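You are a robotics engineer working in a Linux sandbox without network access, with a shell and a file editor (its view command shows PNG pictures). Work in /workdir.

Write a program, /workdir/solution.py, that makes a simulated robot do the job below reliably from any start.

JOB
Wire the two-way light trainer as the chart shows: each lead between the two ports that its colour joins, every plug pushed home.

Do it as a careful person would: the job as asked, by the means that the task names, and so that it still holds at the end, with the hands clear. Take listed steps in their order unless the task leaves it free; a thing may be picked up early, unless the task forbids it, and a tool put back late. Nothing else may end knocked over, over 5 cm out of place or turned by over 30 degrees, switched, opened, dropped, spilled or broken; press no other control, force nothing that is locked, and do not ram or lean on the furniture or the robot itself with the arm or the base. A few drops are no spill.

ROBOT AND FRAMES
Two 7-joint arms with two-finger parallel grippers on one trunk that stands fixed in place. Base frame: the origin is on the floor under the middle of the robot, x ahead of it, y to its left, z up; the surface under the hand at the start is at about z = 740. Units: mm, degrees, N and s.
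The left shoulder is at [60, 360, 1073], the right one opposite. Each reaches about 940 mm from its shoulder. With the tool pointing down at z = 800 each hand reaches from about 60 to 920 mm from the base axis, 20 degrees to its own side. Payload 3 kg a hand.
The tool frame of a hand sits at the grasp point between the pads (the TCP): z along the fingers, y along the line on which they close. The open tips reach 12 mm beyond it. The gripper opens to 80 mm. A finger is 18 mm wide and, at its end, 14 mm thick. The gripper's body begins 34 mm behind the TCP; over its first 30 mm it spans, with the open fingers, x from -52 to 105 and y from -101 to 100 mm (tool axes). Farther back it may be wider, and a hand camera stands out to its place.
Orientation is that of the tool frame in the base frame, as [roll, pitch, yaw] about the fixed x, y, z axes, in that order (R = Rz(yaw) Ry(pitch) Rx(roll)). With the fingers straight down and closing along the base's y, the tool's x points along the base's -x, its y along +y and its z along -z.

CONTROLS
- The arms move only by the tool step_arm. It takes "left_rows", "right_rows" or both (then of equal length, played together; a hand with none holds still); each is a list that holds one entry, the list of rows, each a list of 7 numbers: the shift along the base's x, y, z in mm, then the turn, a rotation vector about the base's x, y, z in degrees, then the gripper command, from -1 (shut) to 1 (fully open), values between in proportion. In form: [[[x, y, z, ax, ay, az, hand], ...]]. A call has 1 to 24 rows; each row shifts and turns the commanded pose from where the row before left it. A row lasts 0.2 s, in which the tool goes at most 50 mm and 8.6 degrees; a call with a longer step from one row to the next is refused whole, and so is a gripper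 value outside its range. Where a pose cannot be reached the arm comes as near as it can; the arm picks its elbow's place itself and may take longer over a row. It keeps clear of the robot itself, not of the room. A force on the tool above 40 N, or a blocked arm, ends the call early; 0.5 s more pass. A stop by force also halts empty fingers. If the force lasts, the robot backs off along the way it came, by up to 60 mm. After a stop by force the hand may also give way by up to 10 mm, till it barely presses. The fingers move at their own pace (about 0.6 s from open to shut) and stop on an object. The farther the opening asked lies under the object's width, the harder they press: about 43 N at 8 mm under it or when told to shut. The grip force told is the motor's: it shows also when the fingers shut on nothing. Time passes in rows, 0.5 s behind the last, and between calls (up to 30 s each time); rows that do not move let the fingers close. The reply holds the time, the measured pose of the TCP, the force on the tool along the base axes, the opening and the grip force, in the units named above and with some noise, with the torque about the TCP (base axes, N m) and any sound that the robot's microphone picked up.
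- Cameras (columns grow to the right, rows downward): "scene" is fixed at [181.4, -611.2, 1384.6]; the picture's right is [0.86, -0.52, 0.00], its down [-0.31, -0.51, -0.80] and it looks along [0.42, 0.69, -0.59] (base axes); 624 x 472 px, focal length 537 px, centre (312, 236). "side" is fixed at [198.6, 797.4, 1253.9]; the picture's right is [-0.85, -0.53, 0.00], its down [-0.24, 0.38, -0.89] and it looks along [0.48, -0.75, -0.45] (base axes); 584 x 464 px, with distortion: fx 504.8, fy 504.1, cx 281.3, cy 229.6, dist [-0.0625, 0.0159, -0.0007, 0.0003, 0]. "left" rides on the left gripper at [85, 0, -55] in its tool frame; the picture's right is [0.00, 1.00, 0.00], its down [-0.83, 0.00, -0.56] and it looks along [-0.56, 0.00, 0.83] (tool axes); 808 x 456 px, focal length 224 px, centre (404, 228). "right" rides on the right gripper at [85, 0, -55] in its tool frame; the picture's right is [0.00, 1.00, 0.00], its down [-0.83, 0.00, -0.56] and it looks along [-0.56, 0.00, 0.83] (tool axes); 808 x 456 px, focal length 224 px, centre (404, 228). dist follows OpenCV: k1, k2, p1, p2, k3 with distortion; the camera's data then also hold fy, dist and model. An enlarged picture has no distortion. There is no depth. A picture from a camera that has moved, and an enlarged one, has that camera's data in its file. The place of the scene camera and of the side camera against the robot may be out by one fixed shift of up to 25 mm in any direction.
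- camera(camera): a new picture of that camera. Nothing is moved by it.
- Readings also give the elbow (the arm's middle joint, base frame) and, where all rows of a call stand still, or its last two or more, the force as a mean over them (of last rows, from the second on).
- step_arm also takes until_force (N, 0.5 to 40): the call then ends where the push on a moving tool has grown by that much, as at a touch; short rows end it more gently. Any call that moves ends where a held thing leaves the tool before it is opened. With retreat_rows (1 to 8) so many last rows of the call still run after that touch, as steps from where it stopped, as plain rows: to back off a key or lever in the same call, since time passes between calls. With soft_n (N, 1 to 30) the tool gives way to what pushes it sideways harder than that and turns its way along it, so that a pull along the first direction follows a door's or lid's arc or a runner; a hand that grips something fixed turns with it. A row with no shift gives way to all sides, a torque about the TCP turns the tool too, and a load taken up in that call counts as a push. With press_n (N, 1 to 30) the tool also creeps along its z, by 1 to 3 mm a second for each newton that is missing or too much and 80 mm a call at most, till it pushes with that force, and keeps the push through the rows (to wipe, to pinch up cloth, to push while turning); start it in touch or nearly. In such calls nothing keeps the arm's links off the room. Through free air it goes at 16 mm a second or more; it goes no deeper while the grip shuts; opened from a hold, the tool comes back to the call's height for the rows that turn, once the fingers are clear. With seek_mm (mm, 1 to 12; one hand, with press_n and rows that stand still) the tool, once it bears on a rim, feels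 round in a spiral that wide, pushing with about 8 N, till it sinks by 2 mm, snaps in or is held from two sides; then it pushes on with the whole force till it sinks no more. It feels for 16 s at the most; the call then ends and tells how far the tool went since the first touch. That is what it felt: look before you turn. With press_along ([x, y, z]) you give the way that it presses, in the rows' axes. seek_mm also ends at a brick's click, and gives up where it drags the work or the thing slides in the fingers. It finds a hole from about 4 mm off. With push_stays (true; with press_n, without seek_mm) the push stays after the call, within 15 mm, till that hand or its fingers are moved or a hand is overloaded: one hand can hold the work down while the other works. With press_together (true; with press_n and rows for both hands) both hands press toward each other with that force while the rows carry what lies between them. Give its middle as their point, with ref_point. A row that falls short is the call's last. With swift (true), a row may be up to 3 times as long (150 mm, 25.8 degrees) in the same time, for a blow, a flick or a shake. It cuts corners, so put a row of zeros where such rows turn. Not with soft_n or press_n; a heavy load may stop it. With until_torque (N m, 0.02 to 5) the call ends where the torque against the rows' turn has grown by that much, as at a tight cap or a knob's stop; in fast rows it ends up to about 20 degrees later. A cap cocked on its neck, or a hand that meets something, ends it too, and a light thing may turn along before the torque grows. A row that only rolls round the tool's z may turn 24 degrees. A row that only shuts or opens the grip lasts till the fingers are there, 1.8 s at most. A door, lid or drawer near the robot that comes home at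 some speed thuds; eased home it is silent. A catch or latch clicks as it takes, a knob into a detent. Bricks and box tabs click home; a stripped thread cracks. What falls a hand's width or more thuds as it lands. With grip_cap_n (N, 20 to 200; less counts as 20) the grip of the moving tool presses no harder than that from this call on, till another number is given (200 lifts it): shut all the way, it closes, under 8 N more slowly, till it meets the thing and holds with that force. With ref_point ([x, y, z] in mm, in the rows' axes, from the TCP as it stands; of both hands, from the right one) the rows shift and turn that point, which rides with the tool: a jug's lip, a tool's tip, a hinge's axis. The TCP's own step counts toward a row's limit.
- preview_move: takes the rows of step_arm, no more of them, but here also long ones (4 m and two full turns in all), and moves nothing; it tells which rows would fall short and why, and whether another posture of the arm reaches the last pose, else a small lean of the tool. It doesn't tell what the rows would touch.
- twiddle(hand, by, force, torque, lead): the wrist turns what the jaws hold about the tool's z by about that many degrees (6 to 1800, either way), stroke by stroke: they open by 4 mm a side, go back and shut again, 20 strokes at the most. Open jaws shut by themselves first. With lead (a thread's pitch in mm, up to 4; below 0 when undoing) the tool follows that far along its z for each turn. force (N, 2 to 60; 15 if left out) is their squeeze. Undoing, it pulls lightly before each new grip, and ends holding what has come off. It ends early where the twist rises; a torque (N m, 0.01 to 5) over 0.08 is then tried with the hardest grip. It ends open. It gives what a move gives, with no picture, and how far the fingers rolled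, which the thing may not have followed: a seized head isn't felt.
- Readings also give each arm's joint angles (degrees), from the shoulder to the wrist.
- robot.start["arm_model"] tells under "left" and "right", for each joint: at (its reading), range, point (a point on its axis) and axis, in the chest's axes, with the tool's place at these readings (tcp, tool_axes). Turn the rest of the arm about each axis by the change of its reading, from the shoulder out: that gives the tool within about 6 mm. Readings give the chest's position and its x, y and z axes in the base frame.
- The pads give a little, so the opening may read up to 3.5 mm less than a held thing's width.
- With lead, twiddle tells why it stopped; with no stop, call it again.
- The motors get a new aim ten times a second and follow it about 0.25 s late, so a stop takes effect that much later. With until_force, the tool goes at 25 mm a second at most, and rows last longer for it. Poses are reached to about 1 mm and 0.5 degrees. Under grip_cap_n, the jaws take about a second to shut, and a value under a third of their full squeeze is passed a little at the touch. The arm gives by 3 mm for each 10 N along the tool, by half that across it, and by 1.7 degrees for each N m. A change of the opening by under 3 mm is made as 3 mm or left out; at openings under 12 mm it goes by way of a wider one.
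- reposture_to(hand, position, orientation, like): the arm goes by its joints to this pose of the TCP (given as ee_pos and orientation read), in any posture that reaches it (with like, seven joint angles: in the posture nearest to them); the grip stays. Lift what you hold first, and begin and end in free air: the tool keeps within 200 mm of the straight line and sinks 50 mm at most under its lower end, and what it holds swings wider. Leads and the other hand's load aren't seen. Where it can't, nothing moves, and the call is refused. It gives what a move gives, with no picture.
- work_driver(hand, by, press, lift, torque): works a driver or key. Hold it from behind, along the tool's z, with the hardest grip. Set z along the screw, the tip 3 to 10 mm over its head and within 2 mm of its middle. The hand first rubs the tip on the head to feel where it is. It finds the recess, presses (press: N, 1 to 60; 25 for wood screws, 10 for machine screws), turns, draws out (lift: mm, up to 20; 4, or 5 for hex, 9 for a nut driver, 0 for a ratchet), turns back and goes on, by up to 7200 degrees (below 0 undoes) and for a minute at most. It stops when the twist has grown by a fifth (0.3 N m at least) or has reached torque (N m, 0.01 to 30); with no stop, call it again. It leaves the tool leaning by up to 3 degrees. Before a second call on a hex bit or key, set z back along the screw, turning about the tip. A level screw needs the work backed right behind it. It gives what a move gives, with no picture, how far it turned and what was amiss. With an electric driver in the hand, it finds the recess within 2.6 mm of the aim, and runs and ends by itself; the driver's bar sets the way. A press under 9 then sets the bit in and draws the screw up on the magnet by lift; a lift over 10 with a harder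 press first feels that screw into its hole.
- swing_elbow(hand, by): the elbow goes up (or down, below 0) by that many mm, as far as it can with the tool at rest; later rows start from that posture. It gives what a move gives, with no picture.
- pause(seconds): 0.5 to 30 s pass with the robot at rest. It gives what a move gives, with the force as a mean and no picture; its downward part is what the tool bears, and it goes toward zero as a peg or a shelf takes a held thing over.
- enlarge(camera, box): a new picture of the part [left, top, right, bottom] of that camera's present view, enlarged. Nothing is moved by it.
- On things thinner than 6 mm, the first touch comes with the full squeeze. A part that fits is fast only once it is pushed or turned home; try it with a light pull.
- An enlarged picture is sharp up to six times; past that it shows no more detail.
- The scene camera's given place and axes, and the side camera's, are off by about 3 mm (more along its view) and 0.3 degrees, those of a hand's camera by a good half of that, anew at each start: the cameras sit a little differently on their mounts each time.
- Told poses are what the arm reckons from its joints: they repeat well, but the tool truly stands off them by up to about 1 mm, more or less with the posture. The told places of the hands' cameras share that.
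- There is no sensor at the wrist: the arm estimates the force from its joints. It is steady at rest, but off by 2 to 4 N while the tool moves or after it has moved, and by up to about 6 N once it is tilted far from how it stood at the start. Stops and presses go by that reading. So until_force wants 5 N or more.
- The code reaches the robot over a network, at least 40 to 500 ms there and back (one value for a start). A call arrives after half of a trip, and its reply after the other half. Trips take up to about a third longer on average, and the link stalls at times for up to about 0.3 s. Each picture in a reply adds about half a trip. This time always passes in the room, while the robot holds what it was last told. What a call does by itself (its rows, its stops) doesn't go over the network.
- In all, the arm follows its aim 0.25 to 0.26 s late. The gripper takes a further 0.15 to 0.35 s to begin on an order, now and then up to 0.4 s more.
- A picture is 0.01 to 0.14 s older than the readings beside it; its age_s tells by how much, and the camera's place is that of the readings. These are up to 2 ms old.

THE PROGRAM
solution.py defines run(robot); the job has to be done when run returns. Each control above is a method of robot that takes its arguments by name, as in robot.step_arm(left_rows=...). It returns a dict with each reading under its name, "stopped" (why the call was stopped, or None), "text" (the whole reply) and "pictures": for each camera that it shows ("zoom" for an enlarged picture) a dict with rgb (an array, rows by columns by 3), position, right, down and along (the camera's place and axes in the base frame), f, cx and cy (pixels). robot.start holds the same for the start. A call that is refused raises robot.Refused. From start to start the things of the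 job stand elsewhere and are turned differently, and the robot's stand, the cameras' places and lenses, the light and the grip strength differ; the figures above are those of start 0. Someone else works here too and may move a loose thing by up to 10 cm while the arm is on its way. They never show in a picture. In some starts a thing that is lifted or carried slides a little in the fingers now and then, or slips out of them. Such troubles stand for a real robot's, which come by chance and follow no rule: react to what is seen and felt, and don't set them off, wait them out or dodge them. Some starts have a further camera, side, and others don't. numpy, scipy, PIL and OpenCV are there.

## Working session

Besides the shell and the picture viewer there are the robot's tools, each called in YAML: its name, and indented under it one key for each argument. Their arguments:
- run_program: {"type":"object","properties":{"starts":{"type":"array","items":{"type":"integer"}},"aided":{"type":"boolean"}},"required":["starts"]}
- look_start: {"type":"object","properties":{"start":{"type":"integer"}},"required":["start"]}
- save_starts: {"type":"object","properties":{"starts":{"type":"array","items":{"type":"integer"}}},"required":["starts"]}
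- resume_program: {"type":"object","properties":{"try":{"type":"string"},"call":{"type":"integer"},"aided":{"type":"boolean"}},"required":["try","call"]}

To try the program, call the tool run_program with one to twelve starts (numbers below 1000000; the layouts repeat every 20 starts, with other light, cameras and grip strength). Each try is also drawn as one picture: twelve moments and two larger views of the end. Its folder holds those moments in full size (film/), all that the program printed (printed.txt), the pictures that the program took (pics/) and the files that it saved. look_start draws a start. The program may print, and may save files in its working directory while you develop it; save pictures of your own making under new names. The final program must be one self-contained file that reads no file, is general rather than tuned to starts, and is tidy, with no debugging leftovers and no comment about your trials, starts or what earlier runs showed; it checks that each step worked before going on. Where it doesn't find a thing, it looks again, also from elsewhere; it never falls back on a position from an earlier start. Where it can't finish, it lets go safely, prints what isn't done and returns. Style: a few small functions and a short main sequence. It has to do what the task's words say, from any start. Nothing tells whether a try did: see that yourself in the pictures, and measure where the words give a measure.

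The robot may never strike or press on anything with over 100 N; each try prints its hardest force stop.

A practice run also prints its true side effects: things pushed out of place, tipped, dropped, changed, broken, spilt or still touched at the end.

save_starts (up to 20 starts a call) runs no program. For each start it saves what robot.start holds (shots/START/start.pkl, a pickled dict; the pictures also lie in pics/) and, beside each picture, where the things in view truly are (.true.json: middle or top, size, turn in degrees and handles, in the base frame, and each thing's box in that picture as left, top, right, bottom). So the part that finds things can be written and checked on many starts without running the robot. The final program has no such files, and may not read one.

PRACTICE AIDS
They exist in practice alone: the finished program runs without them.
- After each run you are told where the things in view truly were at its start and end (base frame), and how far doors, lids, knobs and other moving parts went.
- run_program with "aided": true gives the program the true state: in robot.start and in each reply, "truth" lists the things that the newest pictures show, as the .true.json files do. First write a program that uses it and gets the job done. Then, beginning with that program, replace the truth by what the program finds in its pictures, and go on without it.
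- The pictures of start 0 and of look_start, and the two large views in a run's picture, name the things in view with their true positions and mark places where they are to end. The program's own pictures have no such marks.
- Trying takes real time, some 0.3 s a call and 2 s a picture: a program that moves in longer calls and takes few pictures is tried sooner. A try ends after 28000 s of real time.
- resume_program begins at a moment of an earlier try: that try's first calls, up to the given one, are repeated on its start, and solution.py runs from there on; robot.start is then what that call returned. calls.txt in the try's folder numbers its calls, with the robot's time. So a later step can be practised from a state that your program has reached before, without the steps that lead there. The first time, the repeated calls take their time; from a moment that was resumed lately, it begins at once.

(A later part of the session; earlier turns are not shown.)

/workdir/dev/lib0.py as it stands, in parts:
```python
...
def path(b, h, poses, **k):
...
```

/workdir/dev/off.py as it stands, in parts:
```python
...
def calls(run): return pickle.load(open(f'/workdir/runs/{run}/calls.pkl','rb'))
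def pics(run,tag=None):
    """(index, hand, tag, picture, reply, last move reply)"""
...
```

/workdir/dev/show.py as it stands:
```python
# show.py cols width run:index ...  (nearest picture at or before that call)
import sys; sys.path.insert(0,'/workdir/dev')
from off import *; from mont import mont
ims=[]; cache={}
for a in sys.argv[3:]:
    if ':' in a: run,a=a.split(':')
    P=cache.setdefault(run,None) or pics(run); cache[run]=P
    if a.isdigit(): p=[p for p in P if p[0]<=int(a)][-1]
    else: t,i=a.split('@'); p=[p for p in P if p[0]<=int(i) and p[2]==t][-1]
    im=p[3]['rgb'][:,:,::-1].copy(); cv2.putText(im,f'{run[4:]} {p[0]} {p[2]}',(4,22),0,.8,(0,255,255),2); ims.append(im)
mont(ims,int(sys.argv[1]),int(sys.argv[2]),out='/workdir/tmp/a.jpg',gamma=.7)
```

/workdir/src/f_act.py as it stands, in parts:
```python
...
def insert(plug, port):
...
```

View /workdir/tmp/a.jpg

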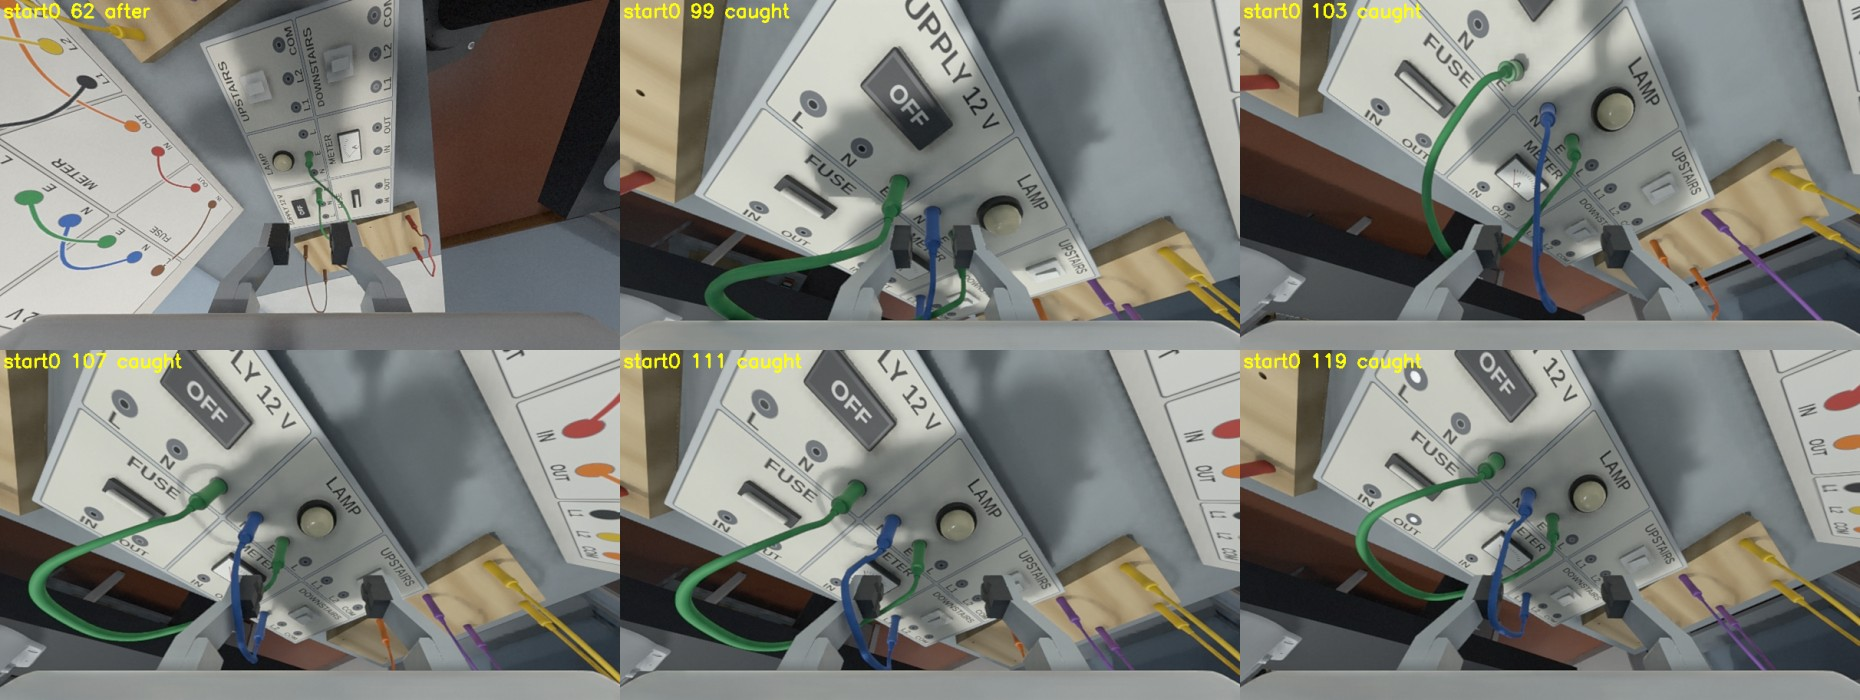

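```bash
cd /workdir && cat > /tmp/t.py <<'E'
import sys; sys.path.insert(0,'/workdir/dev')
from off import *
import re
for run in ['020_start0','020_start2','020_start15']:
    C=calls(run)
    for i,(n,k,r,t) in enumerate(C):
        if n=='step_arm' and t=='release' and 'until_force' in k:
            h='left' if 'left_rows' in k else 'right'; rows=np.array(k[h+'_rows'][0])
            p0=np.array(C[i-1][2][h+'_ee_pos']); p1=np.array(r[h+'_ee_pos'])
            print(run,i,len(rows),p1-p0,np.array(C[i-1][2][h+'_contact_force']),np.array(r[h+'_contact_force']),round(r['clock']-C[i-1][2]['clock'],1),(r['stopped'] or '')[:150])
print(C[i-1][2]['text'])
E
python3 /tmp/t.py | cut -c1-260
```

```text
020_start0 43 23 [-13.3 -38.4 176.1] [ 0.7 -0.4  0.6] [ 0.3 -1.  -0.7] 9.0 
020_start0 61 23 [-17.5 -36.1 168.6] [0.1 0.3 1. ] [ 1.2 -0.3 -1. ] 9.0 
020_start0 79 23 [-22.6  32.9 176.1] [-0.8 -1.   0.5] [-0.7  0.7 -1.6] 8.9 
020_start0 98 24 [14.  12.1 22.1] [ 0.5 -1.   2. ] [-2.9 -2.2  1.6] 2.9 stopped in row 8 (right hand): the force on the tool changed by as much as was asked; the commanded pose now lies on the row's line, as far along as t
020_start2 43 23 [-12.9 -38.  165.9] [-1.3 -1.2  2.4] [ 0.4 -1.3 -2.6] 9.2 
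020_start2 61 24 [-17.6 -36.1 165.7] [ 0.2 -0.3  1.4] [-0.6 -0.5 -1.1] 9.1 
020_start2 78 24 [-23.   32.9 175. ] [ 0.5 -1.   2.8] [ 0.4 -0.2 -1.6] 9.1 
020_start2 96 24 [13.  11.8 22.8] [-0.8  0.   3.2] [-1.9 -1.2  1.8] 3.0 stopped in row 8 (right hand): the force on the tool changed by as much as was asked; the commanded pose now lies on the row's line, as far along as t
020_start2 120 24 [ -6.1  40.1 176.3] [-1.9 -0.1  1.4] [ 0.8 -0.5 -2.4] 9.2 
020_start2 136 24 [-13.3 -10.2  22.6] [ 0.  -1.7  1.6] [ 1.8  1.  -1.4] 3.0 stopped in row 8 (left hand): the force on the tool changed by as much as was asked; the commanded pose now lies on the row's line, as far along as th
020_start2 157 23 [-28.6 -27.7 166.9] [-0.3 -0.5  0.3] [-0.5 -0.5 -1. ] 9.2 
020_start2 175 24 [ 22.2 -30.7 165.6] [ 0.8 -0.6  1. ] [-0.1 -0.8 -1. ] 9.1 
020_start2 194 24 [ 34.5 -16.6 166.1] [ 0.8 -1.2  0.2] [-0.8 -0.9 -2.1] 9.2 
020_start2 213 24 [-13.8 -37.1 175.9] [-0.4 -1.5  1.3] [ 0.4 -1.1 -1.9] 9.2 
020_start2 231 23 [-26.6 -29.9 167.6] [ 0.  -3.1  1.3] [ 0.4 -1.4 -0.6] 9.2 
020_start2 248 23 [-40.9   4.9 163.3] [ 1.1 -0.6  3.7] [ 0.7 -1.   0.1] 9.2 
020_start2 265 23 [-18.4  30.7  33.5] [-0.2 -1.6  3.5] [ 2.  -2.3  0.2] 3.8 stopped in row 9 (right hand): the force on the tool changed by as much as was asked; the commanded pose now lies on the row's line, as far along as t
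020_start2 287 24 [ 24.3 -31.8 165.7] [ 1.6 -1.   2.2] [ 0.2 -1.5  1.1] 9.2 
020_start2 303 23 [-16.   18.1  33.2] [ 0.3 -1.2  2.2] [ 2.  -1.4  1.9] 3.3 stopped in row 8 (right hand): the force on the tool changed by as much as was asked; the commanded pose now lies on the row's line, as far along as t
020_start2 367 24 [-16.8  20.5  24. ] [-0.6 -1.1  1.8] [ 1.2 -1.1  0.2] 3.5 stopped in row 9 (right hand): the force on the tool changed by as much as was asked; the commanded pose now lies on the row's line, as far along as t
020_start2 396 23 [-32.  -26.4 165.8] [ 0.7 -0.4  2.9] [0.4 0.3 0. ] 9.2 
020_start2 414 24 [11.9  9.3 24.6] [0.3 0.  3.5] [-0.6 -1.2  3.4] 2.9 stopped in row 7 (right hand): the force on the tool changed by as much as was asked; the commanded pose now lies on the row's line, as far along as t
020_start2 436 24 [-41.2   4.  166.1] [-0.3  0.5  1.2] [-0.9 -2.2 -2.4] 9.2 
020_start2 456 24 [-21.3 -16.4  24.3] [-0.9 -2.1  1.1] [ 0.3 -1.  -0.5] 3.4 stopped in row 9 (left hand): the force on the tool changed by as much as was asked; the commanded pose now lies on the row's line, as far along as th
020_start15 41 23 [ -4.6  39.7 163.3] [ 1.4 -0.2  2.2] [ 0.2 -1.  -0.1] 9.0 
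020_start15 65 24 [ 32.7  18.5 168.8] [-1.  -1.7  1.5] [ 0.2 -1.4 -0.8] 9.3 
020_start15 93 24 [-19.   37.3 166.5] [0.  0.2 2.2] [ 0.9 -0.2  0.8] 9.1 
020_start15 112 23 [-25.2  31.4 162.4] [-0.9 -0.2  2.2] [ 1.1 -0.5 -0.5] 9.0 
020_start15 136 23 [-39.4   2.5 178.9] [-0.3  0.4  1. ] [ 2.4  0.8 -2. ] 9.2 
020_start15 156 23 [-29.9 -27.2 166.9] [0.5 1.  3. ] [-0.8  0.9 -1.7] 9.0 
020_start15 180 23 [ 34.2 -15.8 164.4] [-1.8  0.4  1.7] [-0.9  1.3 -1.6] 8.9 
020_start15 201 23 [ 14.1 -11.   23.9] [-2.3 -1.1  2. ] [-2.2  2.   1.1] 3.0 stopped in row 7 (right hand): the force on the tool changed by as much as was asked; the commanded pose now lies on the row's line, as far along as t
020_start15 224 23 [-10.7 -10.3  23.4] [ 1.5 -1.2  0.5] [-0.9  0.8  1.6] 2.7 stopped in row 7 (right hand): the force on the tool changed by as much as was asked; the commanded pose now lies on the row's line, as far along as t
020_start15 244 23 [-14.4  18.4  21.9] [ 0.8 -1.2  2.5] [ 1.2 -0.3 -0.7] 3.1 stopped in row 8 (right hand): the force on the tool changed by as much as was asked; the commanded pose now lies on the row's line, as far along as t
020_start15 267 24 [-16.4  37.3 165.2] [0.4 0.1 2.3] [ 0.6  0.1 -1.1] 9.0 
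020_start15 284 24 [ 35.5  12.8 161.2] [-0.4 -2.1  2.5] [ 0.6 -0.4  0.2] 9.0 
020_start15 307 24 [ 31.3  22.9 164.6] [-0.2 -1.2  1. ] [-0.3 -1.6  0.8] 9.0 
020_start15 328 23 [-23.8 -32.9 167.7] [-0.9  0.4  1.7] [-0.9 -0.4 -0.2] 9.0 
020_start15 346 24 [ 30.3 -24.3 162.5] [-2.8  0.3  2. ] [-1.2  2.1 -2.8] 9.0 
020_start15 366 23 [ 13.5 -13.2  22.3] [ 1.  -0.4  2.7] [-0.2  0.2  0.7] 3.0 stopped in row 8 (right hand): the force on the tool changed by as much as was asked; the commanded pose now lies on the row's line, as far along as t
020_start15 390 24 [-19.3 -36.5 168.1] [-0.5 -0.5  2.7] [-1.2  0.3 -2.6] 9.0 
020_start15 409 24 [-10.3 -16.2  23.6] [-1.  -0.6  2.1] [0.3 2.9 0.6] 3.0 stopped in row 8 (left hand): the force on the tool changed by as much as was asked; the commanded pose now lies on the row's line, as far along as th
020_start15 432 24 [-40.9  -0.6 166.4] [-1.4  0.   2.5] [-0.7  0.  -0.5] 9.0 
020_start15 449 23 [-30.5 -27.4 168.3] [0.4 0.8 1.1] [-0.6 -0.5 -0.8] 9.0 
2.24 times; it has an f, cx and cy of its own
```

```bash
cd /workdir && grep -n "caught" runs/020_start17/log.txt runs/020_start7/log.txt runs/020_start9/log.txt | cut -c1-120; python3 - <<'E'
import sys; sys.path.insert(0,'/workdir/dev')
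from off import *
for r in ['020_start17','020_start7','020_start9']:
    print(r,[(p[0],p[2]) for p in pics(r) if p[2] in('caught',)])
E
python3 dev/show.py 3 620 020_start17:after@79 caught@99 caught@103 020_start7:after@79 caught@99 caught@103 020_start9:after@128 caught@147 after@168
```

```text
runs/020_start17/log.txt:40:[95 236.7] note caught [30.  26.8 24.5] [-1.5 -0.8 -1. ]
runs/020_start17/log.txt:41:[99 241.7] note caught [21.  17.4  3.7] [ 4.4  1.  -2.3]
runs/020_start17/log.txt:42:[103 246.3] note caught [23.   8.2  3.1] [ 1.   2.7 -2.7]
runs/020_start17/log.txt:43:[107 250.6] note caught [18.4 10.5  3.7] [ 2.3  3.1 -3.4]
runs/020_start17/log.txt:44:[111 255.8] note caught [34.  27.9  4.3] [-1.6 -1.7 -3.1]
runs/020_start17/log.txt:45:[115 260.7] note caught [19.5 15.3  5.1] [ 5.4  0.2 -3.9]
runs/020_start17/log.txt:46:[119 265.1] note caught [21.8  6.5  2.8] [ 3.4  4.1 -3.3]
runs/020_start17/log.txt:47:[123 269.6] note caught [16.6  9.9  3.4] [ 6.8  3.4 -5.4]
runs/020_start7/log.txt:41:[96 244.5] note caught [32.9 19.7 35.6] [-1.9 -3.1 -3.2]
runs/020_start7/log.txt:42:[100 250.2] note caught [43.1 24.2 10.9] [-7.1 -3.1 -2.3]
runs/020_start7/log.txt:43:[104 257.0] note caught [ 3.8 33.7 20. ] [ 1.3 -4.4 -4.4]
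runs/020_start7/log.txt:44:[108 264.8] note caught [ 20.4 -23.6  22.8] [-1.5 -0.5 -4.8]
runs/020_start7/log.txt:45:[112 272.3] note caught [-44.5 -26.7  11.9] [ 2.5 -0.5 -5.2]
runs/020_start7/log.txt:46:[116 282.2] note caught [56.6 33.  29.7] [-5.4 -1.6 -3.8]
runs/020_start7/log.txt:97:[233 550.2] note caught [-9.2 14.7 -8.9] [ 1.9 -4.2 -2.5]
runs/020_start7/log.txt:118:[290 650.1] note caught [18.3 13.1 -0.3] [-0.1 -2.6  1.2]
runs/020_start7/log.txt:127:[311 696.6] note caught [-8.4 18.3 -8.8] [ 1.4 -4.2 -1. ]
runs/020_start7/log.txt:144:[351 786.1] note caught [-13.6  -6.8 -10.7] [2.1 0.6 0. ]
runs/020_start7/log.txt:170:[409 913.2] note caught [-18.2 -14.3  -9.2] [ 3.7  1.5 -0.6]
runs/020_start9/log.txt:41:[102 229.8] note caught [  9.2  14.1 -12.7] [ 1.7 -2.9  1.3]
runs/020_start9/log.txt:58:[144 320.6] note caught [-31.6  24.8  91.4] [ 0.1 -1.2  1.7]
runs/020_start9/log.txt:75:[185 405.1] note caught [ -9.9 -11.8 -10.8] [1.8 1.1 2. ]
runs/020_start9/log.txt:92:[227 492.6] note caught [-11.8 -23.   -0.5] [3.1 3.3 0.9]
runs/020_start9/log.txt:93:[231 501.8] note caught [24.4 48.9 46.4] [ 2.5 -2.4 -1.5]
runs/020_start9/log.txt:94:[235 509.2] note caught [-39.6  30.   16.5] [ 1.3  0.3 -3.3]
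runs/020_start9/log.txt:111:[275 589.9] note caught [ 16.5  15.3 -15. ] [-0.6 -3.1 -0.1]
runs/020_start9/log.txt:112:[279 594.9] note caught [9.  3.4 8.8] [0.5 2.4 3.1]
020_start17 [(96, 'caught'), (100, 'caught'), (104, 'caught'), (108, 'caught'), (112, 'caught'), (116, 'caught'), (120, 'caught'), (124, 'caught')]
020_start7 [(97, 'caught'), (101, 'caught'), (105, 'caught'), (109, 'caught'), (113, 'caught'), (117, 'caught'), (234, 'caught'), (291, 'caught'), (312, 'caught'), (352, 'caught'), (410, 'caught')]
020_start9 [(103, 'caught'), (145, 'caught'), (186, 'caught'), (228, 'caught'), (232, 'caught'), (236, 'caught'), (276, 'caught'), (280, 'caught')]
```

View /workdir/tmp/a.jpg

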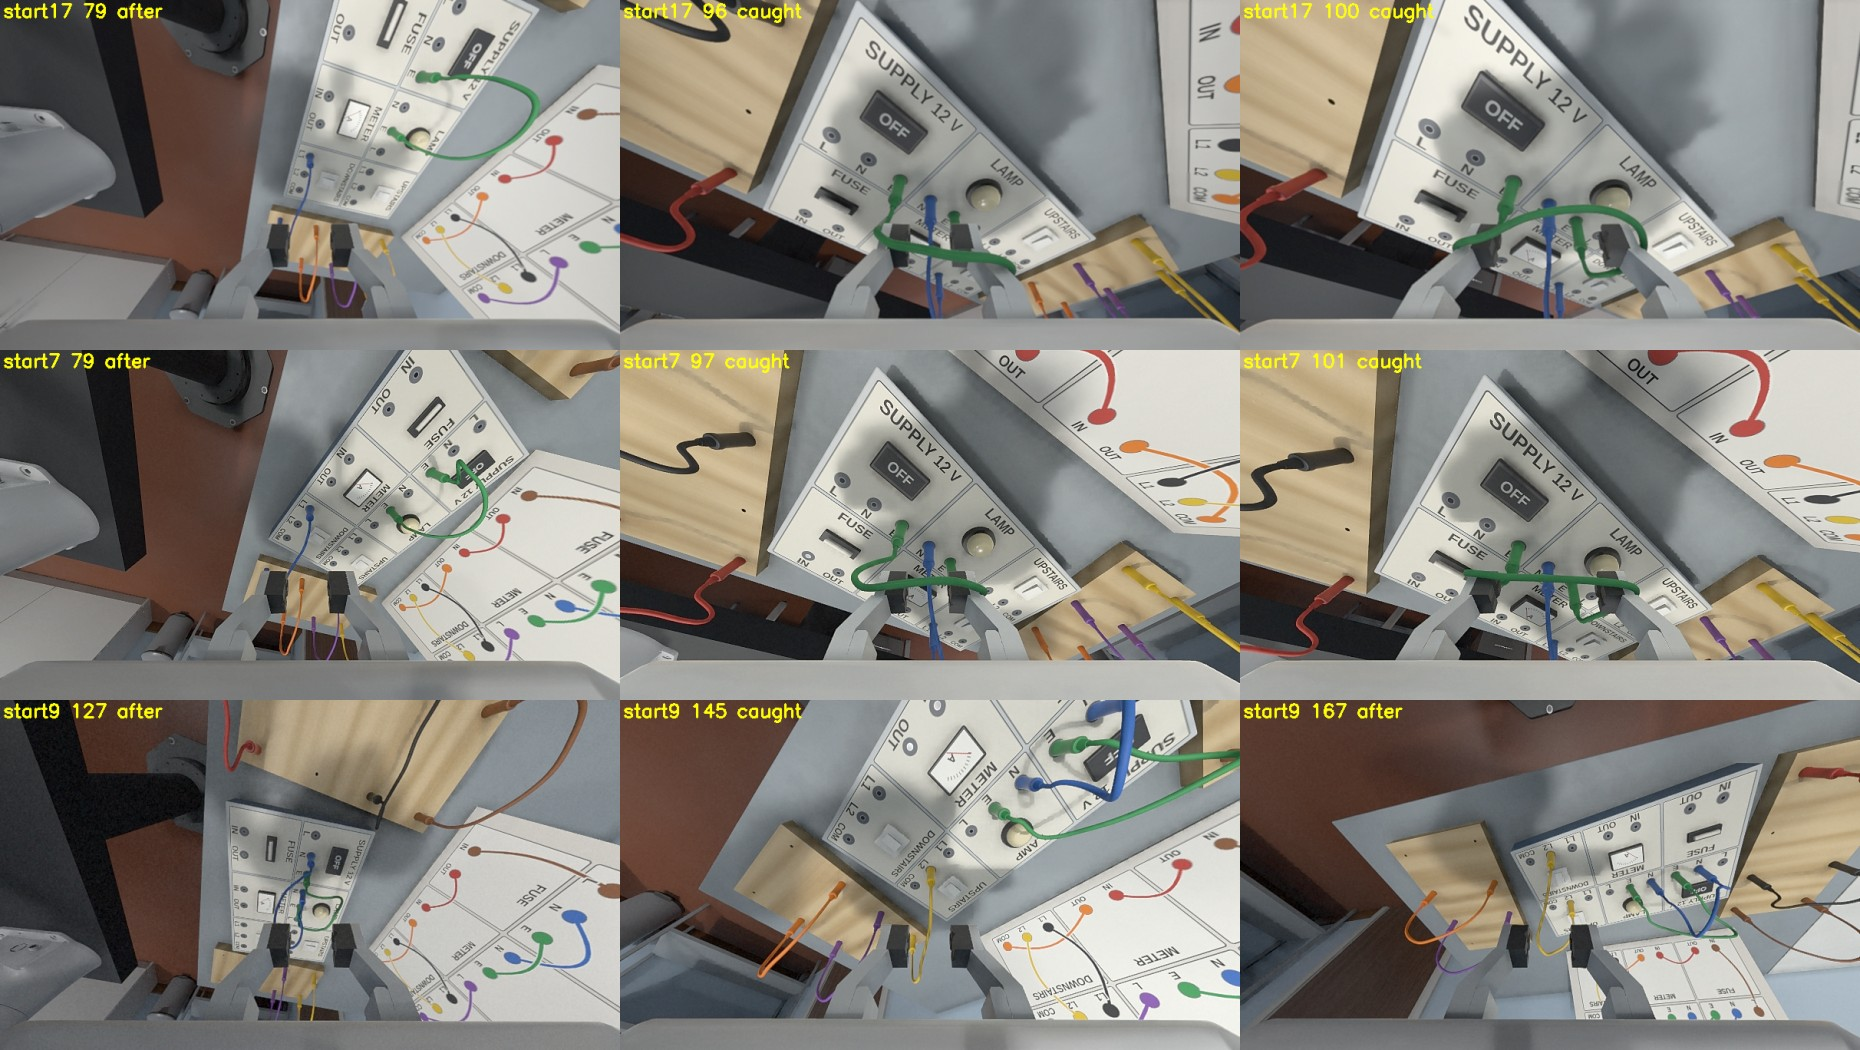

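```bash
cd /workdir && sed -n '/^\[347 /,$p' runs/020_start4/log.txt | cut -c1-200 | head -30; python3 - <<'E'
import sys; sys.path.insert(0,'/workdir/dev')
from off import *
for r,a in [('020_start4',347),('020_start5',440),('020_start9',284)]:
    print(r,[(p[0],p[2][0]) for p in pics(r) if p[0]>a])
E
```

```text
[347 818.5] MOVE FUSE OUT - METER IN left [16 11 10] [-88.  52.   4. 159. 178.]
[349 824.5] stand [ 0.6 -1.2  0. ] [ 3.43 -1.72] 0.64
[351 828.8] grip 10.90 [1.3 0.8 1.2]
[352 831.1] pulled 11.20 [ 1.2  0.8 -0.9] 0
[353 836.7] carried 11.20 [-0.8  0.5  0.3]
[357 840.4] aim True [-2.76 -1.17  0.  ] q [ 4.75 -4.23  0.4  -9.75  0.5 ] 1.48 0.48 0.60 tip [ 5.83 -0.49 47.73] -5.95
[361 844.6] aim True [-2.79 -1.21  0.  ] q [-0.2   0.42 -0.2  -1.5   0.5 ] 3.01 0.53 0.63 tip [ 5.89 -0.85 47.99] -7.45
[365 850.4] enter 4.91 [ 0.55 -0.18] [-1.2  2.3  6.2]
[366 853.3] push 21.80 False [ 5.5  5.8 14.8] False
[367 857.9] push 34.60 False [ 3.7  3.6 23. ] False
[368 861.8] !! wiggle stopped in row 16 (left hand): the force on the tool passed its limit at 40 N (the readings are from after the stop); the commanded pose is now the measured one []
[368 861.8] push 34.40 True [ 0.9 -0.3  2.1] False
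[369 865.3] !! wiggle stopped in row 14 (left hand): the force on the tool passed its limit at 40 N (the readings are from after the stop); the commanded pose is now the measured one []
[369 865.3] push 34.41 True [-0.7  0.8  4.6] False
[375 871.3] aim True [-0.14  0.21  0.  ] q [-6.6   7.91  1.25 -6.   -4.25] 14.27 0.42 0.72 tip [-2.4   1.68 49.33] -13.45
[379 875.2] aim True [0.12 0.12 0.  ] q [-1.3   1.76  0.65 -6.    1.75] -5.69 0.36 0.65 tip [-2.59  1.81 49.64] -19.45
[383 879.2] aim True [ 0.16 -0.41  0.  ] q [ 0.   -0.69  0.25 -0.25  2.  ] -6.24 0.35 0.76 tip [-2.    1.42 49.15] -19.70
[387 885.1] enter 7.18 [-0.35 -0.61] [-0.2  0.8  3. ]
[388 887.8] push 21.54 False [-8.7  5.4 19.7] False
[389 892.4] push 26.84 False [-10.5   9.   23.9] False
[390 896.2] !! wiggle stopped in row 15 (left hand): the force on the tool passed its limit at 41 N (the readings are from after the stop); the commanded pose is now the measured one []
[390 896.2] push 26.53 True [-5.4  4.4  9. ] False
[391 899.5] !! wiggle stopped in row 13 (left hand): the force on the tool passed its limit at 42 N (the readings are from after the stop); the commanded pose is now the measured one []
[391 899.5] push 27.69 True [-4.2  3.2  4.5] False
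[397 905.3] aim True [-0.34  0.18  0.  ] q [ 1.15 -2.   -1.1   4.25 -3.  ] 4.20 0.39 0.83 tip [-1.17  1.24 48.6 ] -15.45
[401 909.3] aim True [-0.29 -0.14  0.  ] q [-1.4   2.19  0.95 -4.    1.75] -4.34 0.39 0.66 tip [-2.4   1.67 49.09] -19.45
[405 913.3] aim True [0.09 0.16 0.  ] q [ 2.4  -6.15  0.35  4.5   0.5 ] -6.58 0.36 0.63 tip [ 2.28  1.77 46.68] -14.95
[409 917.4] aim True [-0.03  0.46  0.  ] q [-0.95  2.    0.1  -1.5   2.  ] -6.27 0.39 0.70 tip [ 0.67  1.27 47.39] -16.45
[412 922.3] enter 7.13 [-0.49 -0.22] [-1.   0.6  1.7]
[413 924.9] push 23.23 False [ 2.4  6.4 12.3] False
020_start4 [(349, 'p'), (355, 'f'), (357, 's'), (359, 'f'), (361, 's'), (370, 'm'), (373, 'f'), (375, 's'), (377, 'f'), (379, 's'), (381, 'f'), (383, 's'), (392, 'm'), (395, 'f'), (397, 's'), (399, 'f'), (401, 's'), (403, 'f'), (405, 's'), (407, 'f'), (409, 's'), (417, 'm'), (420, 'f'), (422, 's'), (431, 'm'), (434, 'f'), (436, 's'), (444, 'm')]
020_start5 [(443, 'p'), (450, 'f'), (452, 's'), (454, 'f'), (456, 's'), (461, 'm'), (464, 'f'), (466, 's'), (468, 'f'), (470, 's'), (475, 'm'), (478, 'f'), (480, 's'), (485, 'm'), (488, 'f'), (490, 's'), (495, 'm'), (498, 'f'), (500, 's'), (505, 'm')]
020_start9 [(286, 'p'), (293, 'f'), (295, 's'), (300, 'm'), (303, 'f'), (305, 's'), (308, 'm'), (311, 'f'), (313, 's'), (318, 'm'), (321, 'f'), (323, 's'), (328, 'm'), (331, 'f'), (333, 's'), (336, 'm')]
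```

```bash
cd /workdir && python3 dev/show.py 4 470 020_start4:355 357 361 370 020_start5:450 456 461 466 020_start9:293 295 300 336
```

```text
(no output)
```

View /workdir/tmp/a.jpg

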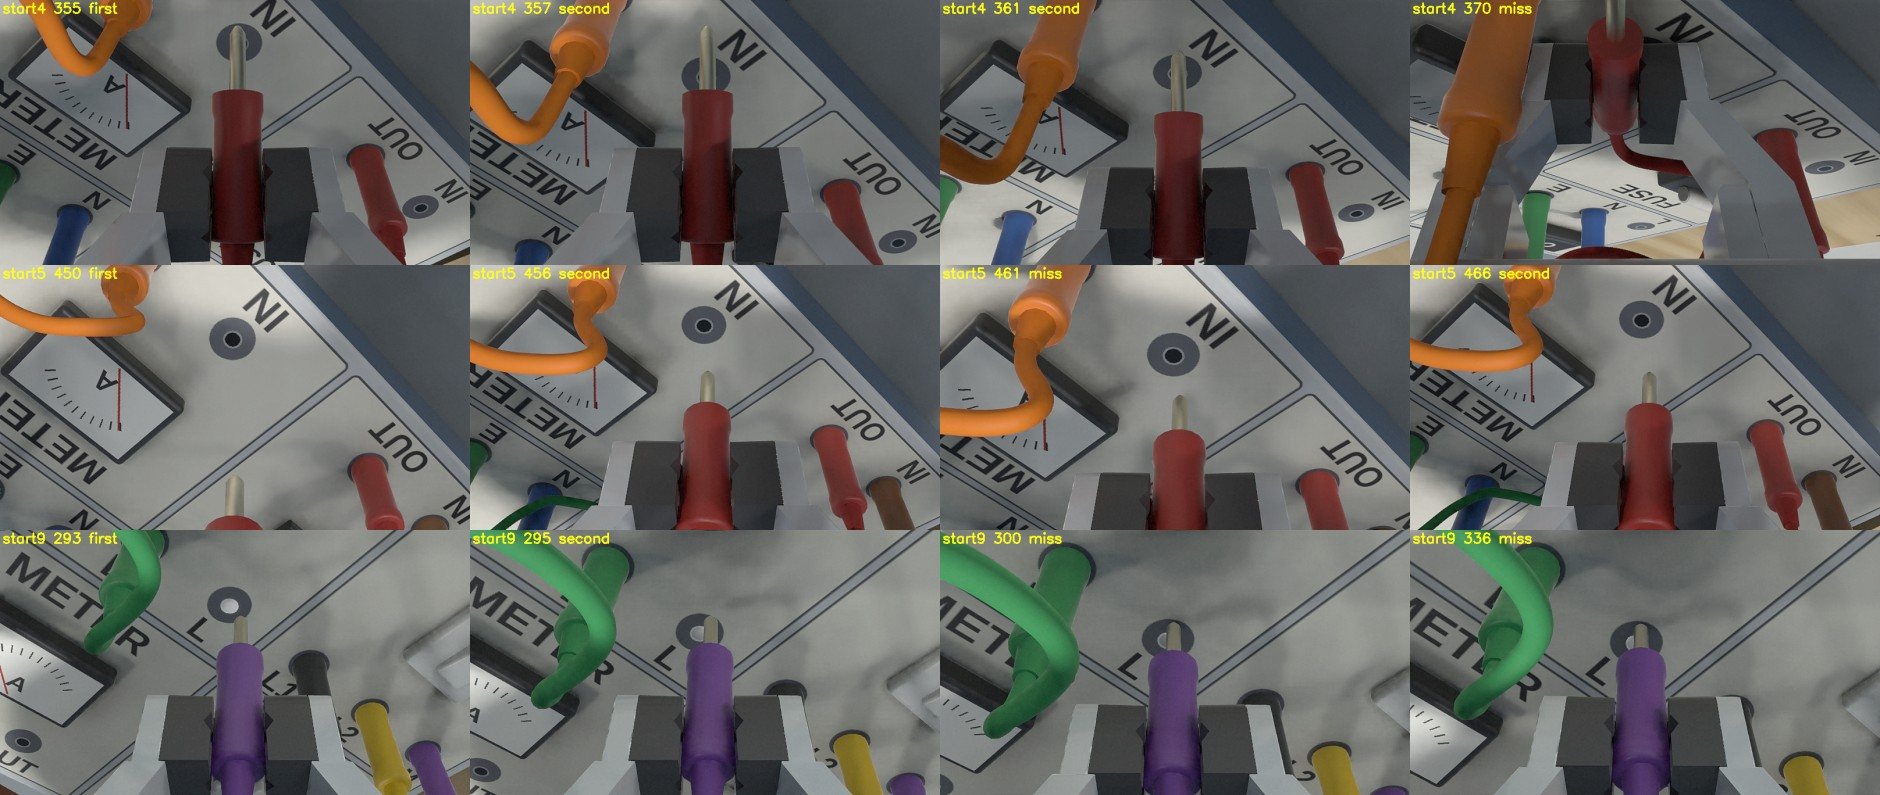

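```bash
cd /workdir && sed -n '/^\[440 /,$p' runs/020_start5/log.txt | cut -c1-200 | head -18; python3 - <<'E'
import sys; sys.path.insert(0,'/workdir/dev')
from off import *
C=calls('020_start5')
for i in range(441,462):
    n,k,r,t=C[i]
    if n=='step_arm':
        rows=np.array(k['left_rows'][0]); p0=np.array([c for c in C[:i] if 'left_ee_pos' in c[2]][-1][2]['left_ee_pos'])
        print(i,t,len(rows),rows[:,:6].sum(0),np.array(r['left_ee_pos'])-p0,r['left_contact_force'],r['left_joint angles'],r['stopped'])
print(C[0][2]['arm_model']['left']['range'])
E
```

```text
[440 876.6] MOVE FUSE OUT - METER IN left [16 11 10] [-110.   42.    4.  165.  178.]
[443 882.9] stand [-0.2 -0.8  0. ] [4.29 0.  ] 0.65
[445 886.3] grip 11.20 [1.  0.3 1.1]
[446 888.2] pulled 11.20 [ 0.1  0.1 -2.3] 0
[448 895.0] carried 11.20 [-1.  -0.4 -0.4]
[452 897.5] aim True [-0.66 -0.59  0.  ] q [-0.6   0.28  0.45 -4.   -0.75] -4.20 0.29 0.92 tip [-3.16  1.09 47.06] -0.10
[456 899.9] aim True [-0.75 -0.68  0.  ] q [ 0.1  -0.05 -0.1   0.25 -0.5 ] 0.65 0.65 0.98 tip [-3.13  1.14 47.07] 0.15
[460 904.0] enter -12.86 [1.55 4.71] [-0.7 -1.3  0.2]
[466 907.1] aim True [-0.12 -0.07  0.  ] q [-1.25  1.6  -0.35 -4.75  1.25] 11.54 0.64 0.91 tip [-14.56   0.53  60.18] -4.60
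[470 909.5] aim True [-0.03 -0.13  0.  ] q [-0.1   0.49  0.3  -0.5   1.25] 9.74 0.62 0.95 tip [-14.82   0.43  60.48] -5.10
[474 914.7] enter -2.84 [ 8.03 13.52] [ 0.5 -1.4  0.5]
[480 917.7] aim True [ 0.01 -0.12  0.  ] q [ 0.15  0.19  0.4  -1.25  2.  ] 9.45 0.55 0.89 tip [-16.97   0.21  63.68] -6.35
[484 921.7] enter -7.20 [ 6.65 14.24] [ 1.4 -0.3 -0.2]
[490 924.7] aim True [-0.18  0.09  0.  ] q [-0.85  1.49  0.25 -2.    1.75] 10.09 0.46 0.80 tip [-24.42  -0.1   71.63] -8.35
[494 928.5] enter -6.98 [10.36 19.03] [ 2.1 -0.4  0.3]
[500 931.6] aim True [0.29 0.07 0.  ] q [-0.55  1.18  0.7  -3.    1.  ] 9.46 0.42 0.75 tip [-31.05   0.27  79.5 ] -11.35
[504 935.5] enter -7.45 [13.05 22.72] [ 0.9 -0.5 -0.4]
[506 936.6] Traceback (most recent call last):
441 pre 24 [  15.96  203.18 -113.59   -0.18   -0.26 -158.12] [  15.4  203.5 -113.6] [0.1, 0.0, -0.3] [128.2, -72.7, -98.0, 119.4, -81.4, 77.5, -44.8] None
442 pre 1 [  0.    0.  -41.4   0.    0.    0. ] [  0.5  -0.4 -41.1] [1.4, -0.4, -0.4] [129.9, -74.4, -102.8, 118.7, -84.9, 74.3, -43.9] None
444 grasp 6 [-13.87 -37.85 -30.29   0.     0.     0.  ] [-14.4 -37.3 -30.5] [0.8, 0.1, 1.3] [135.3, -76.8, -105.7, 117.6, -87.9, 73.1, -39.3] None
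445 grasp 1 [0. 0. 0. 0. 0. 0.] [0.2 0.2 0.2] [1.0, 0.3, 1.1] [135.2, -76.8, -105.7, 117.6, -87.9, 73.1, -39.3] None
446 pull 7 [ 0.  0. 32.  0.  0.  0.] [ 0.2 -0.4 32.1] [0.1, 0.1, -2.3] [134.1, -74.6, -102.4, 118.4, -84.7, 74.9, -39.9] None
447 carry 24 [  13.71 -203.2    82.09    0.07    0.19  147.79] [  13.  -203.5   82.4] [-0.7, 0.7, -0.9] [163.7, -73.6, -99.6, 91.3, -69.9, 79.0, 108.6] None
448 carry 3 [ 5.87 -4.3   0.    0.   -0.    4.76] [ 7.5 -2.6  0. ] [-1.0, -0.4, -0.4] [163.7, -82.6, -92.1, 89.2, -79.2, 86.2, 114.9] None
449 carry 4 [ -1.08  -2.1  -59.32   0.08   0.21  -0.  ] [ 0.1  0.  -8. ] [-0.2, -1.6, 0.1] [163.7, -83.0, -92.8, 89.3, -79.5, 85.6, 114.9] None
451 first 5 [ -2.95  -3.7  -64.22   0.01   0.14  -0.  ] [ -0.7  -0.4 -44.9] [0.2, -0.9, 0.7] [163.7, -89.9, -92.3, 89.4, -86.5, 85.9, 115.4] None
453 second 1 [-2.64 -4.58 -6.36  2.78 -2.74  0.  ] [ 0.3  0.6 -0.6] [0.0, -0.8, 0.2] [163.6, -91.1, -91.4, 89.4, -87.7, 86.8, 115.8] None
455 first 2 [ -4.09  -6.3  -18.66   2.73  -2.78   0.  ] [-0.6 -0.8 -1. ] [0.7, -0.3, -1.3] [163.7, -92.3, -90.4, 89.4, -89.4, 88.0, 116.1] None
457 enter 1 [ -2.18  -4.36 -19.74   2.22  -2.24   0.  ] [ 0.   0.5 -1.4] [0.3, -0.3, -0.4] [163.7, -93.3, -89.7, 89.4, -90.3, 88.7, 116.1] None
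458 enter 1 [ -2.18  -4.86 -18.34   2.29  -2.31   0.  ] [ 0.1 -0.2 -1. ] [0.0, -0.5, -1.3] [163.9, -93.1, -90.0, 89.5, -90.6, 88.8, 116.3] None
459 enter 1 [ -2.28  -4.66 -17.34   1.81  -1.94  -0.  ] [-0.1  0.2 -2.4] [0.1, 0.3, -0.1] [163.9, -91.8, -91.4, 89.5, -89.3, 87.4, 116.3] None
460 enter 11 [ -2.18  -4.86 -24.94   1.81  -1.94  -0.  ] [ 0.5  1.  -5. ] [-0.7, -1.3, 0.2] [163.9, -92.2, -91.6, 89.6, -90.3, 87.4, 117.0] None
[[-164.0, 164.0], [-99.0, 99.0], [-164.0, 164.0], [6.0, 174.0], [-164.0, 164.0], [-33.0, 179.0], [-209.0, 119.0]]
```

```bash
cd /workdir
python3 - <<'E'
import sys; sys.path.insert(0,'/workdir/dev')
from off import *
for s in (1,2,4,5,6,7,9,12,15):
    C=calls(f'020_start{s}')
    for h in('left','right'):
        R=[c for c in C if c[0]=='step_arm' and h+'_rows' in c[1]]
        J=np.array([c[2][h+'_joint angles'] for c in R]); E=np.array([c[2][h+'_elbow'] for c in R])
        print(s,h[0],J.min(0).round().astype(int),J.max(0).round().astype(int),'elbow z min',E[:,2].min().round())
C=calls('020_start5')
for i,c in enumerate(C):
    if c[0]=='step_arm' and 'left_rows' in c[1] and (c[3] in('pull','push','cal','chart','rack','after')): print(i,c[3],np.array(c[2]['left_ee_pos']).round(),np.array(c[2]['left_joint angles']).round(),np.array(c[2]['left_elbow']).round())
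E
```

```text
1 l [ -27  -77 -130   58  -81   13 -193] [163  56  52 159  39  90 119] elbow z min 1118.0
1 r [-147  -61  -22   67  -48    8 -203] [ 47  61 134 168  86  75 112] elbow z min 1161.0
2 l [ -18  -35 -142   74  -29   16 -191] [129  55  32 150  48  71  93] elbow z min 1188.0
2 r [ -38  -33  -13   67  -41   20 -170] [ 33  61  43 150  16  79 109] elbow z min 1163.0
4 l [ -33  -34  -35   62  -33    9 -193] [ 82  61  48 162  14  74 119] elbow z min 1164.0
4 r [ -30  -31  -33  101  -29    7 -202] [ 59  42  40 165  25  70 112] elbow z min 1260.0
5 l [ -14  -98 -132   44 -101   31 -174] [164  68  32 150  43  97 119] elbow z min 1033.0
5 r [ -21  -46  -57   57  -35   20 -201] [ 64  64  31 150  44  75  93] elbow z min 1137.0
6 l [ -23  -36  -34   60  -37   20 -184] [ 46  63  38 150  25  76  93] elbow z min 1144.0
6 r [ -32  -32  -22   48  -43   21 -181] [ 36  71  45 150  12  84 109] elbow z min 1104.0
7 l [ -24  -37  -37   62  -43   15 -179] [ 56  60  40 152  14  81  94] elbow z min 1173.0
7 r [ -25  -31  -20   88  -27   13 -196] [ 26  47  32 155  10  68 105] elbow z min 1235.0
9 l [ -22  -39  -40   96  -27   20 -108] [ 69  45  34 150  23  68 106] elbow z min 1243.0
9 r [ -31  -36  -34   57  -41   16 -201] [ 61  63  46 153  28  77 112] elbow z min 1142.0
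12 l [ -50  -37  -29   38  -59   27 -172] [ 42  81  51 150  24 102  91] elbow z min 1058.0
12 r [ -34  -32  -20   42  -48   27 -178] [ 35  73  48 150  17  92  96] elbow z min 1089.0
15 l [ -50  -37  -12   42  -55   28 -178] [ 29  70  53 150  24  93 102] elbow z min 1111.0
15 r [-137  -33  -11   46  -58   23 -182] [ 29  71 132 150  15  85 106] elbow z min 1125.0
2 cal [570. -47. 952.] [ 33.  20.   7. 114. -25.  35.  59.] [ 212.  250. 1340.]
4 cal [652. -76. 955.] [ 30.  58.  16.  45. -16.  93.  -8.] [ 317.  186. 1175.]
6 cal [634. -30. 961.] [  8.  35.  31.  91. -14.  58. -68.] [ 290.  284. 1292.]
8 cal [576. -59. 952.] [ 13.  27.  32. 106. -41.  47. -96.] [ 252.  271. 1322.]
10 chart [ 761.  -94. 1090.] [ 35.  45.   2.  56. -20.  58.  43.] [ 291.  197. 1237.]
12 rack [ 685.  149. 1002.] [  9.  29.  18.  89. -28.  74. -54.] [ 275.  300. 1312.]
14 rack [ 431.  430. 1059.] [-14. -29.   3. 150.   2.  60. -12.] [ -20.  337. 1389.]
30 pull [658. 270. 821.] [  3.  32.   6. 115. -12.  35. -78.] [ 294.  339. 1300.]
41 push [707. -22. 807.] [34. 56. -7. 71. 12. 53. 86.] [ 320.  194. 1180.]
50 pull [658. 139. 822.] [ 14.  36.   7. 106. -12.  40. -65.] [ 303.  289. 1280.]
61 push [700. -99. 806.] [ 41.  68. -10.  51.  11.  63.  89.] [ 315.  161. 1119.]
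65 after [ 429.  430. 1061.] [ 23. -35. -32. 149. -20.  63.   6.] [ -37.  449. 1372.]
158 pull [ 585. -164.  840.] [47. 51. -3. 75.  8. 55. 76.] [ 268.  147. 1208.]
168 push [710.  13. 811.] [ 22.  54.  10.  74. -14.  56. -43.] [ 337.  234. 1190.]
173 after [ 429.  430. 1060.] [ -6. -30.  -4. 150.  -2.  60.  -8.] [ -27.  357. 1388.]
215 pull [743. 270. 821.] [  6.  43.   2.  92.  -8.  46. -70.] [ 335.  326. 1246.]
223 push [601.  42. 807.] [ 37.  37.  -8. 107.  13.  39.  48.] [ 270.  215. 1277.]
232 pull [743. 139. 821.] [   4.   47.   17.   89.  -18.   42. -173.] [ 344.  316. 1229.]
249 push [ 591. -108.  813.] [48. 47. -8. 87. 11. 46. 86.] [ 261.  154. 1227.]
254 after [ 429.  430. 1061.] [ 27. -37. -35. 149. -22.  64.   8.] [ -38.  464. 1367.]
283 pull [ 590. -108.  840.] [ 52.  47. -14.  83.  12.  55.  -9.] [ 251.  146. 1230.]
292 push [ 586. -165.  807.] [ 60.  58. -23.  72.  29.  57.  66.] [ 243.  111. 1177.]
304 pull [829. 270. 822.] [  14.   60.  -10.   63.    6.   57. -100.] [ 369.  299. 1161.]
313 push [712.  50. 808.] [ 46.  55. -29.  79.  34.  55.  51.] [ 297.  171. 1193.]
326 pull [828. 140. 821.] [  24.   58.   -9.   72.   -5.   36. -140.] [ 350.  248. 1173.]
337 push [603.  44. 806.] [ 51.  47. -30.  94.  43.  65.  27.] [ 267.  168. 1237.]
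341 after [ 429.  431. 1059.] [ 40. -43. -46. 148. -32.  68.  16.] [ -36.  517. 1343.]
427 pull [574. 270. 821.] [ 136.  -36. -128.  128.  -52.   42.  -38.] [ 269.  471. 1298.]
437 push [599.   3. 806.] [ 163.  -61. -122.  100.  -57.   56.  112.] [ 366.  378. 1186.]
446 pull [574. 139. 822.] [ 134.  -75. -102.  118.  -85.   75.  -40.] [ 333.  526. 1140.]
```

```bash
cd /workdir && python3 - <<'E'
import sys,re; sys.path.insert(0,'/workdir/dev')
from off import *
for s in (2,4,6,7,9,12,15):
    out=[];first=False
    for l in open(f'runs/020_start{s}/log.txt'):
        if ' MOVE ' in l: first=True; h=l.split()[-10][0] if 0 else ('l' if ' left ' in l else 'r')
        m=re.search(r'aim (\w+) \[(.*?)\]',l)
        if m and first:
            v=[float(x) for x in m[2].split()]; out.append(f'{h}{v[0]:+.1f},{v[1]:+.1f}' if m[1]=='True' else h+'--'); first=False
    print(s,*out)
    C=calls(f'020_start{s}'); T=[]
    for i,c in enumerate(C):
        t=[x for x in c[2].get('truth') or [] if 'trainer' in x['name']]
        if t:
            v=(*t[0]['centre'],t[0].get('turn'))
            if not T or v!=T[-1][1]: T.append((i,v))
    print('   ',T[:12])
print(t)
E
```

```text
2 l-0.5,-0.5 l-0.6,-0.5 r+0.5,-0.3 r+0.2,-0.3 l-0.6,+0.1 l-0.5,-0.5 l-0.4,-0.1 l-0.5,-0.1 l-0.5,-0.5 l-0.3,-0.4 l-0.7,-0.4 r+0.6,-0.4 r+0.6,-0.3 r+0.2,-0.1 r+0.7,-0.2 r+0.6,-0.5 r+0.8,+0.1 r-0.0,-0.3 l-0.8,-0.5 l-0.6,-0.5
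    []
4 l+0.8,-0.1 l+0.4,-0.3 r-0.4,-0.9 r-1.1,-0.5 l-4.9,+2.4 r-1.1,+1.4 r-0.6,-0.7 l-4.4,-1.1 l+0.1,-0.8 l+0.2,+1.8 r-0.2,-0.6 r-2.8,-0.9 r-0.8,+1.4 r-3.2,+1.4 l-3.8,-1.0 l-2.8,-1.2
    []
6 l+0.7,-1.0 l+0.6,-0.6 r-0.3,-0.4 r-0.5,+0.0 l+0.6,+0.5 l+0.3,-0.6 l+0.5,-0.5 l+1.1,-0.8 l+1.4,+0.0 r+0.1,+0.5 r-0.1,-0.1 r+0.1,+0.4 r-2.4,-0.8 r-3.1,-0.1 r-1.8,-0.1 l-0.1,-0.4 l-0.7,-0.5 l+0.1,-1.3 l+0.3,-0.4
    []
7 l+0.8,-0.3 l-0.3,+0.0 r+0.0,-0.4 r-0.7,-0.7 l+0.9,+0.4 l+0.1,+0.4 l+0.2,+0.0 l+0.0,+0.1 r+0.0,-0.5 r-0.4,-0.5 r-0.1,-0.4 r-- r-0.2,-0.3 r-0.0,-0.6 l+0.3,-0.1 l+0.3,+0.5 l+0.1,+0.3 l-0.1,+0.2
    []
9 l-0.6,-0.9 l-0.5,-1.1 r+0.9,-1.1 r+0.3,-1.4 l-0.5,+0.1 r+1.1,-1.1 r+1.3,-0.3 l-0.5,-1.0 l-0.5,-0.8 r+0.6,+0.2 l-0.5,+0.0 r-0.2,-1.2 r--
    []
12 r+0.4,+0.5 r+0.2,+0.0 l+0.1,-0.4 r+0.3,+0.4 r+0.3,+0.5 l+0.2,-0.3 l+0.3,-0.3 r-0.1,+0.5 r+0.2,+0.7 l+0.4,-0.5 l+0.3,-0.3 r+0.3,+0.4 l+0.4,-0.9 l+0.4,-0.4 r+0.0,+0.3 r+0.3,+0.1 r+0.6,+0.7 r+0.7,+0.2 l+0.2,-0.6 l+0.3,-0.6
    []
15 r+0.8,-0.1 r+0.0,+0.1 l-0.8,-0.1 r+0.8,+0.0 r+1.1,+0.3 l-0.9,-0.6 l-0.2,-0.2 r+0.6,+0.6 r+1.2,+0.7 r+1.3,-0.3 r+0.9,-0.2 r+0.2,+0.3 r+0.6,+0.2 l-0.9,-0.9 l-0.4,+0.1 r+0.2,+0.6 l-0.7,-0.8 l-0.8,-0.5 l-1.4,-0.3 l-1.0,-0.5
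    []
[]
```

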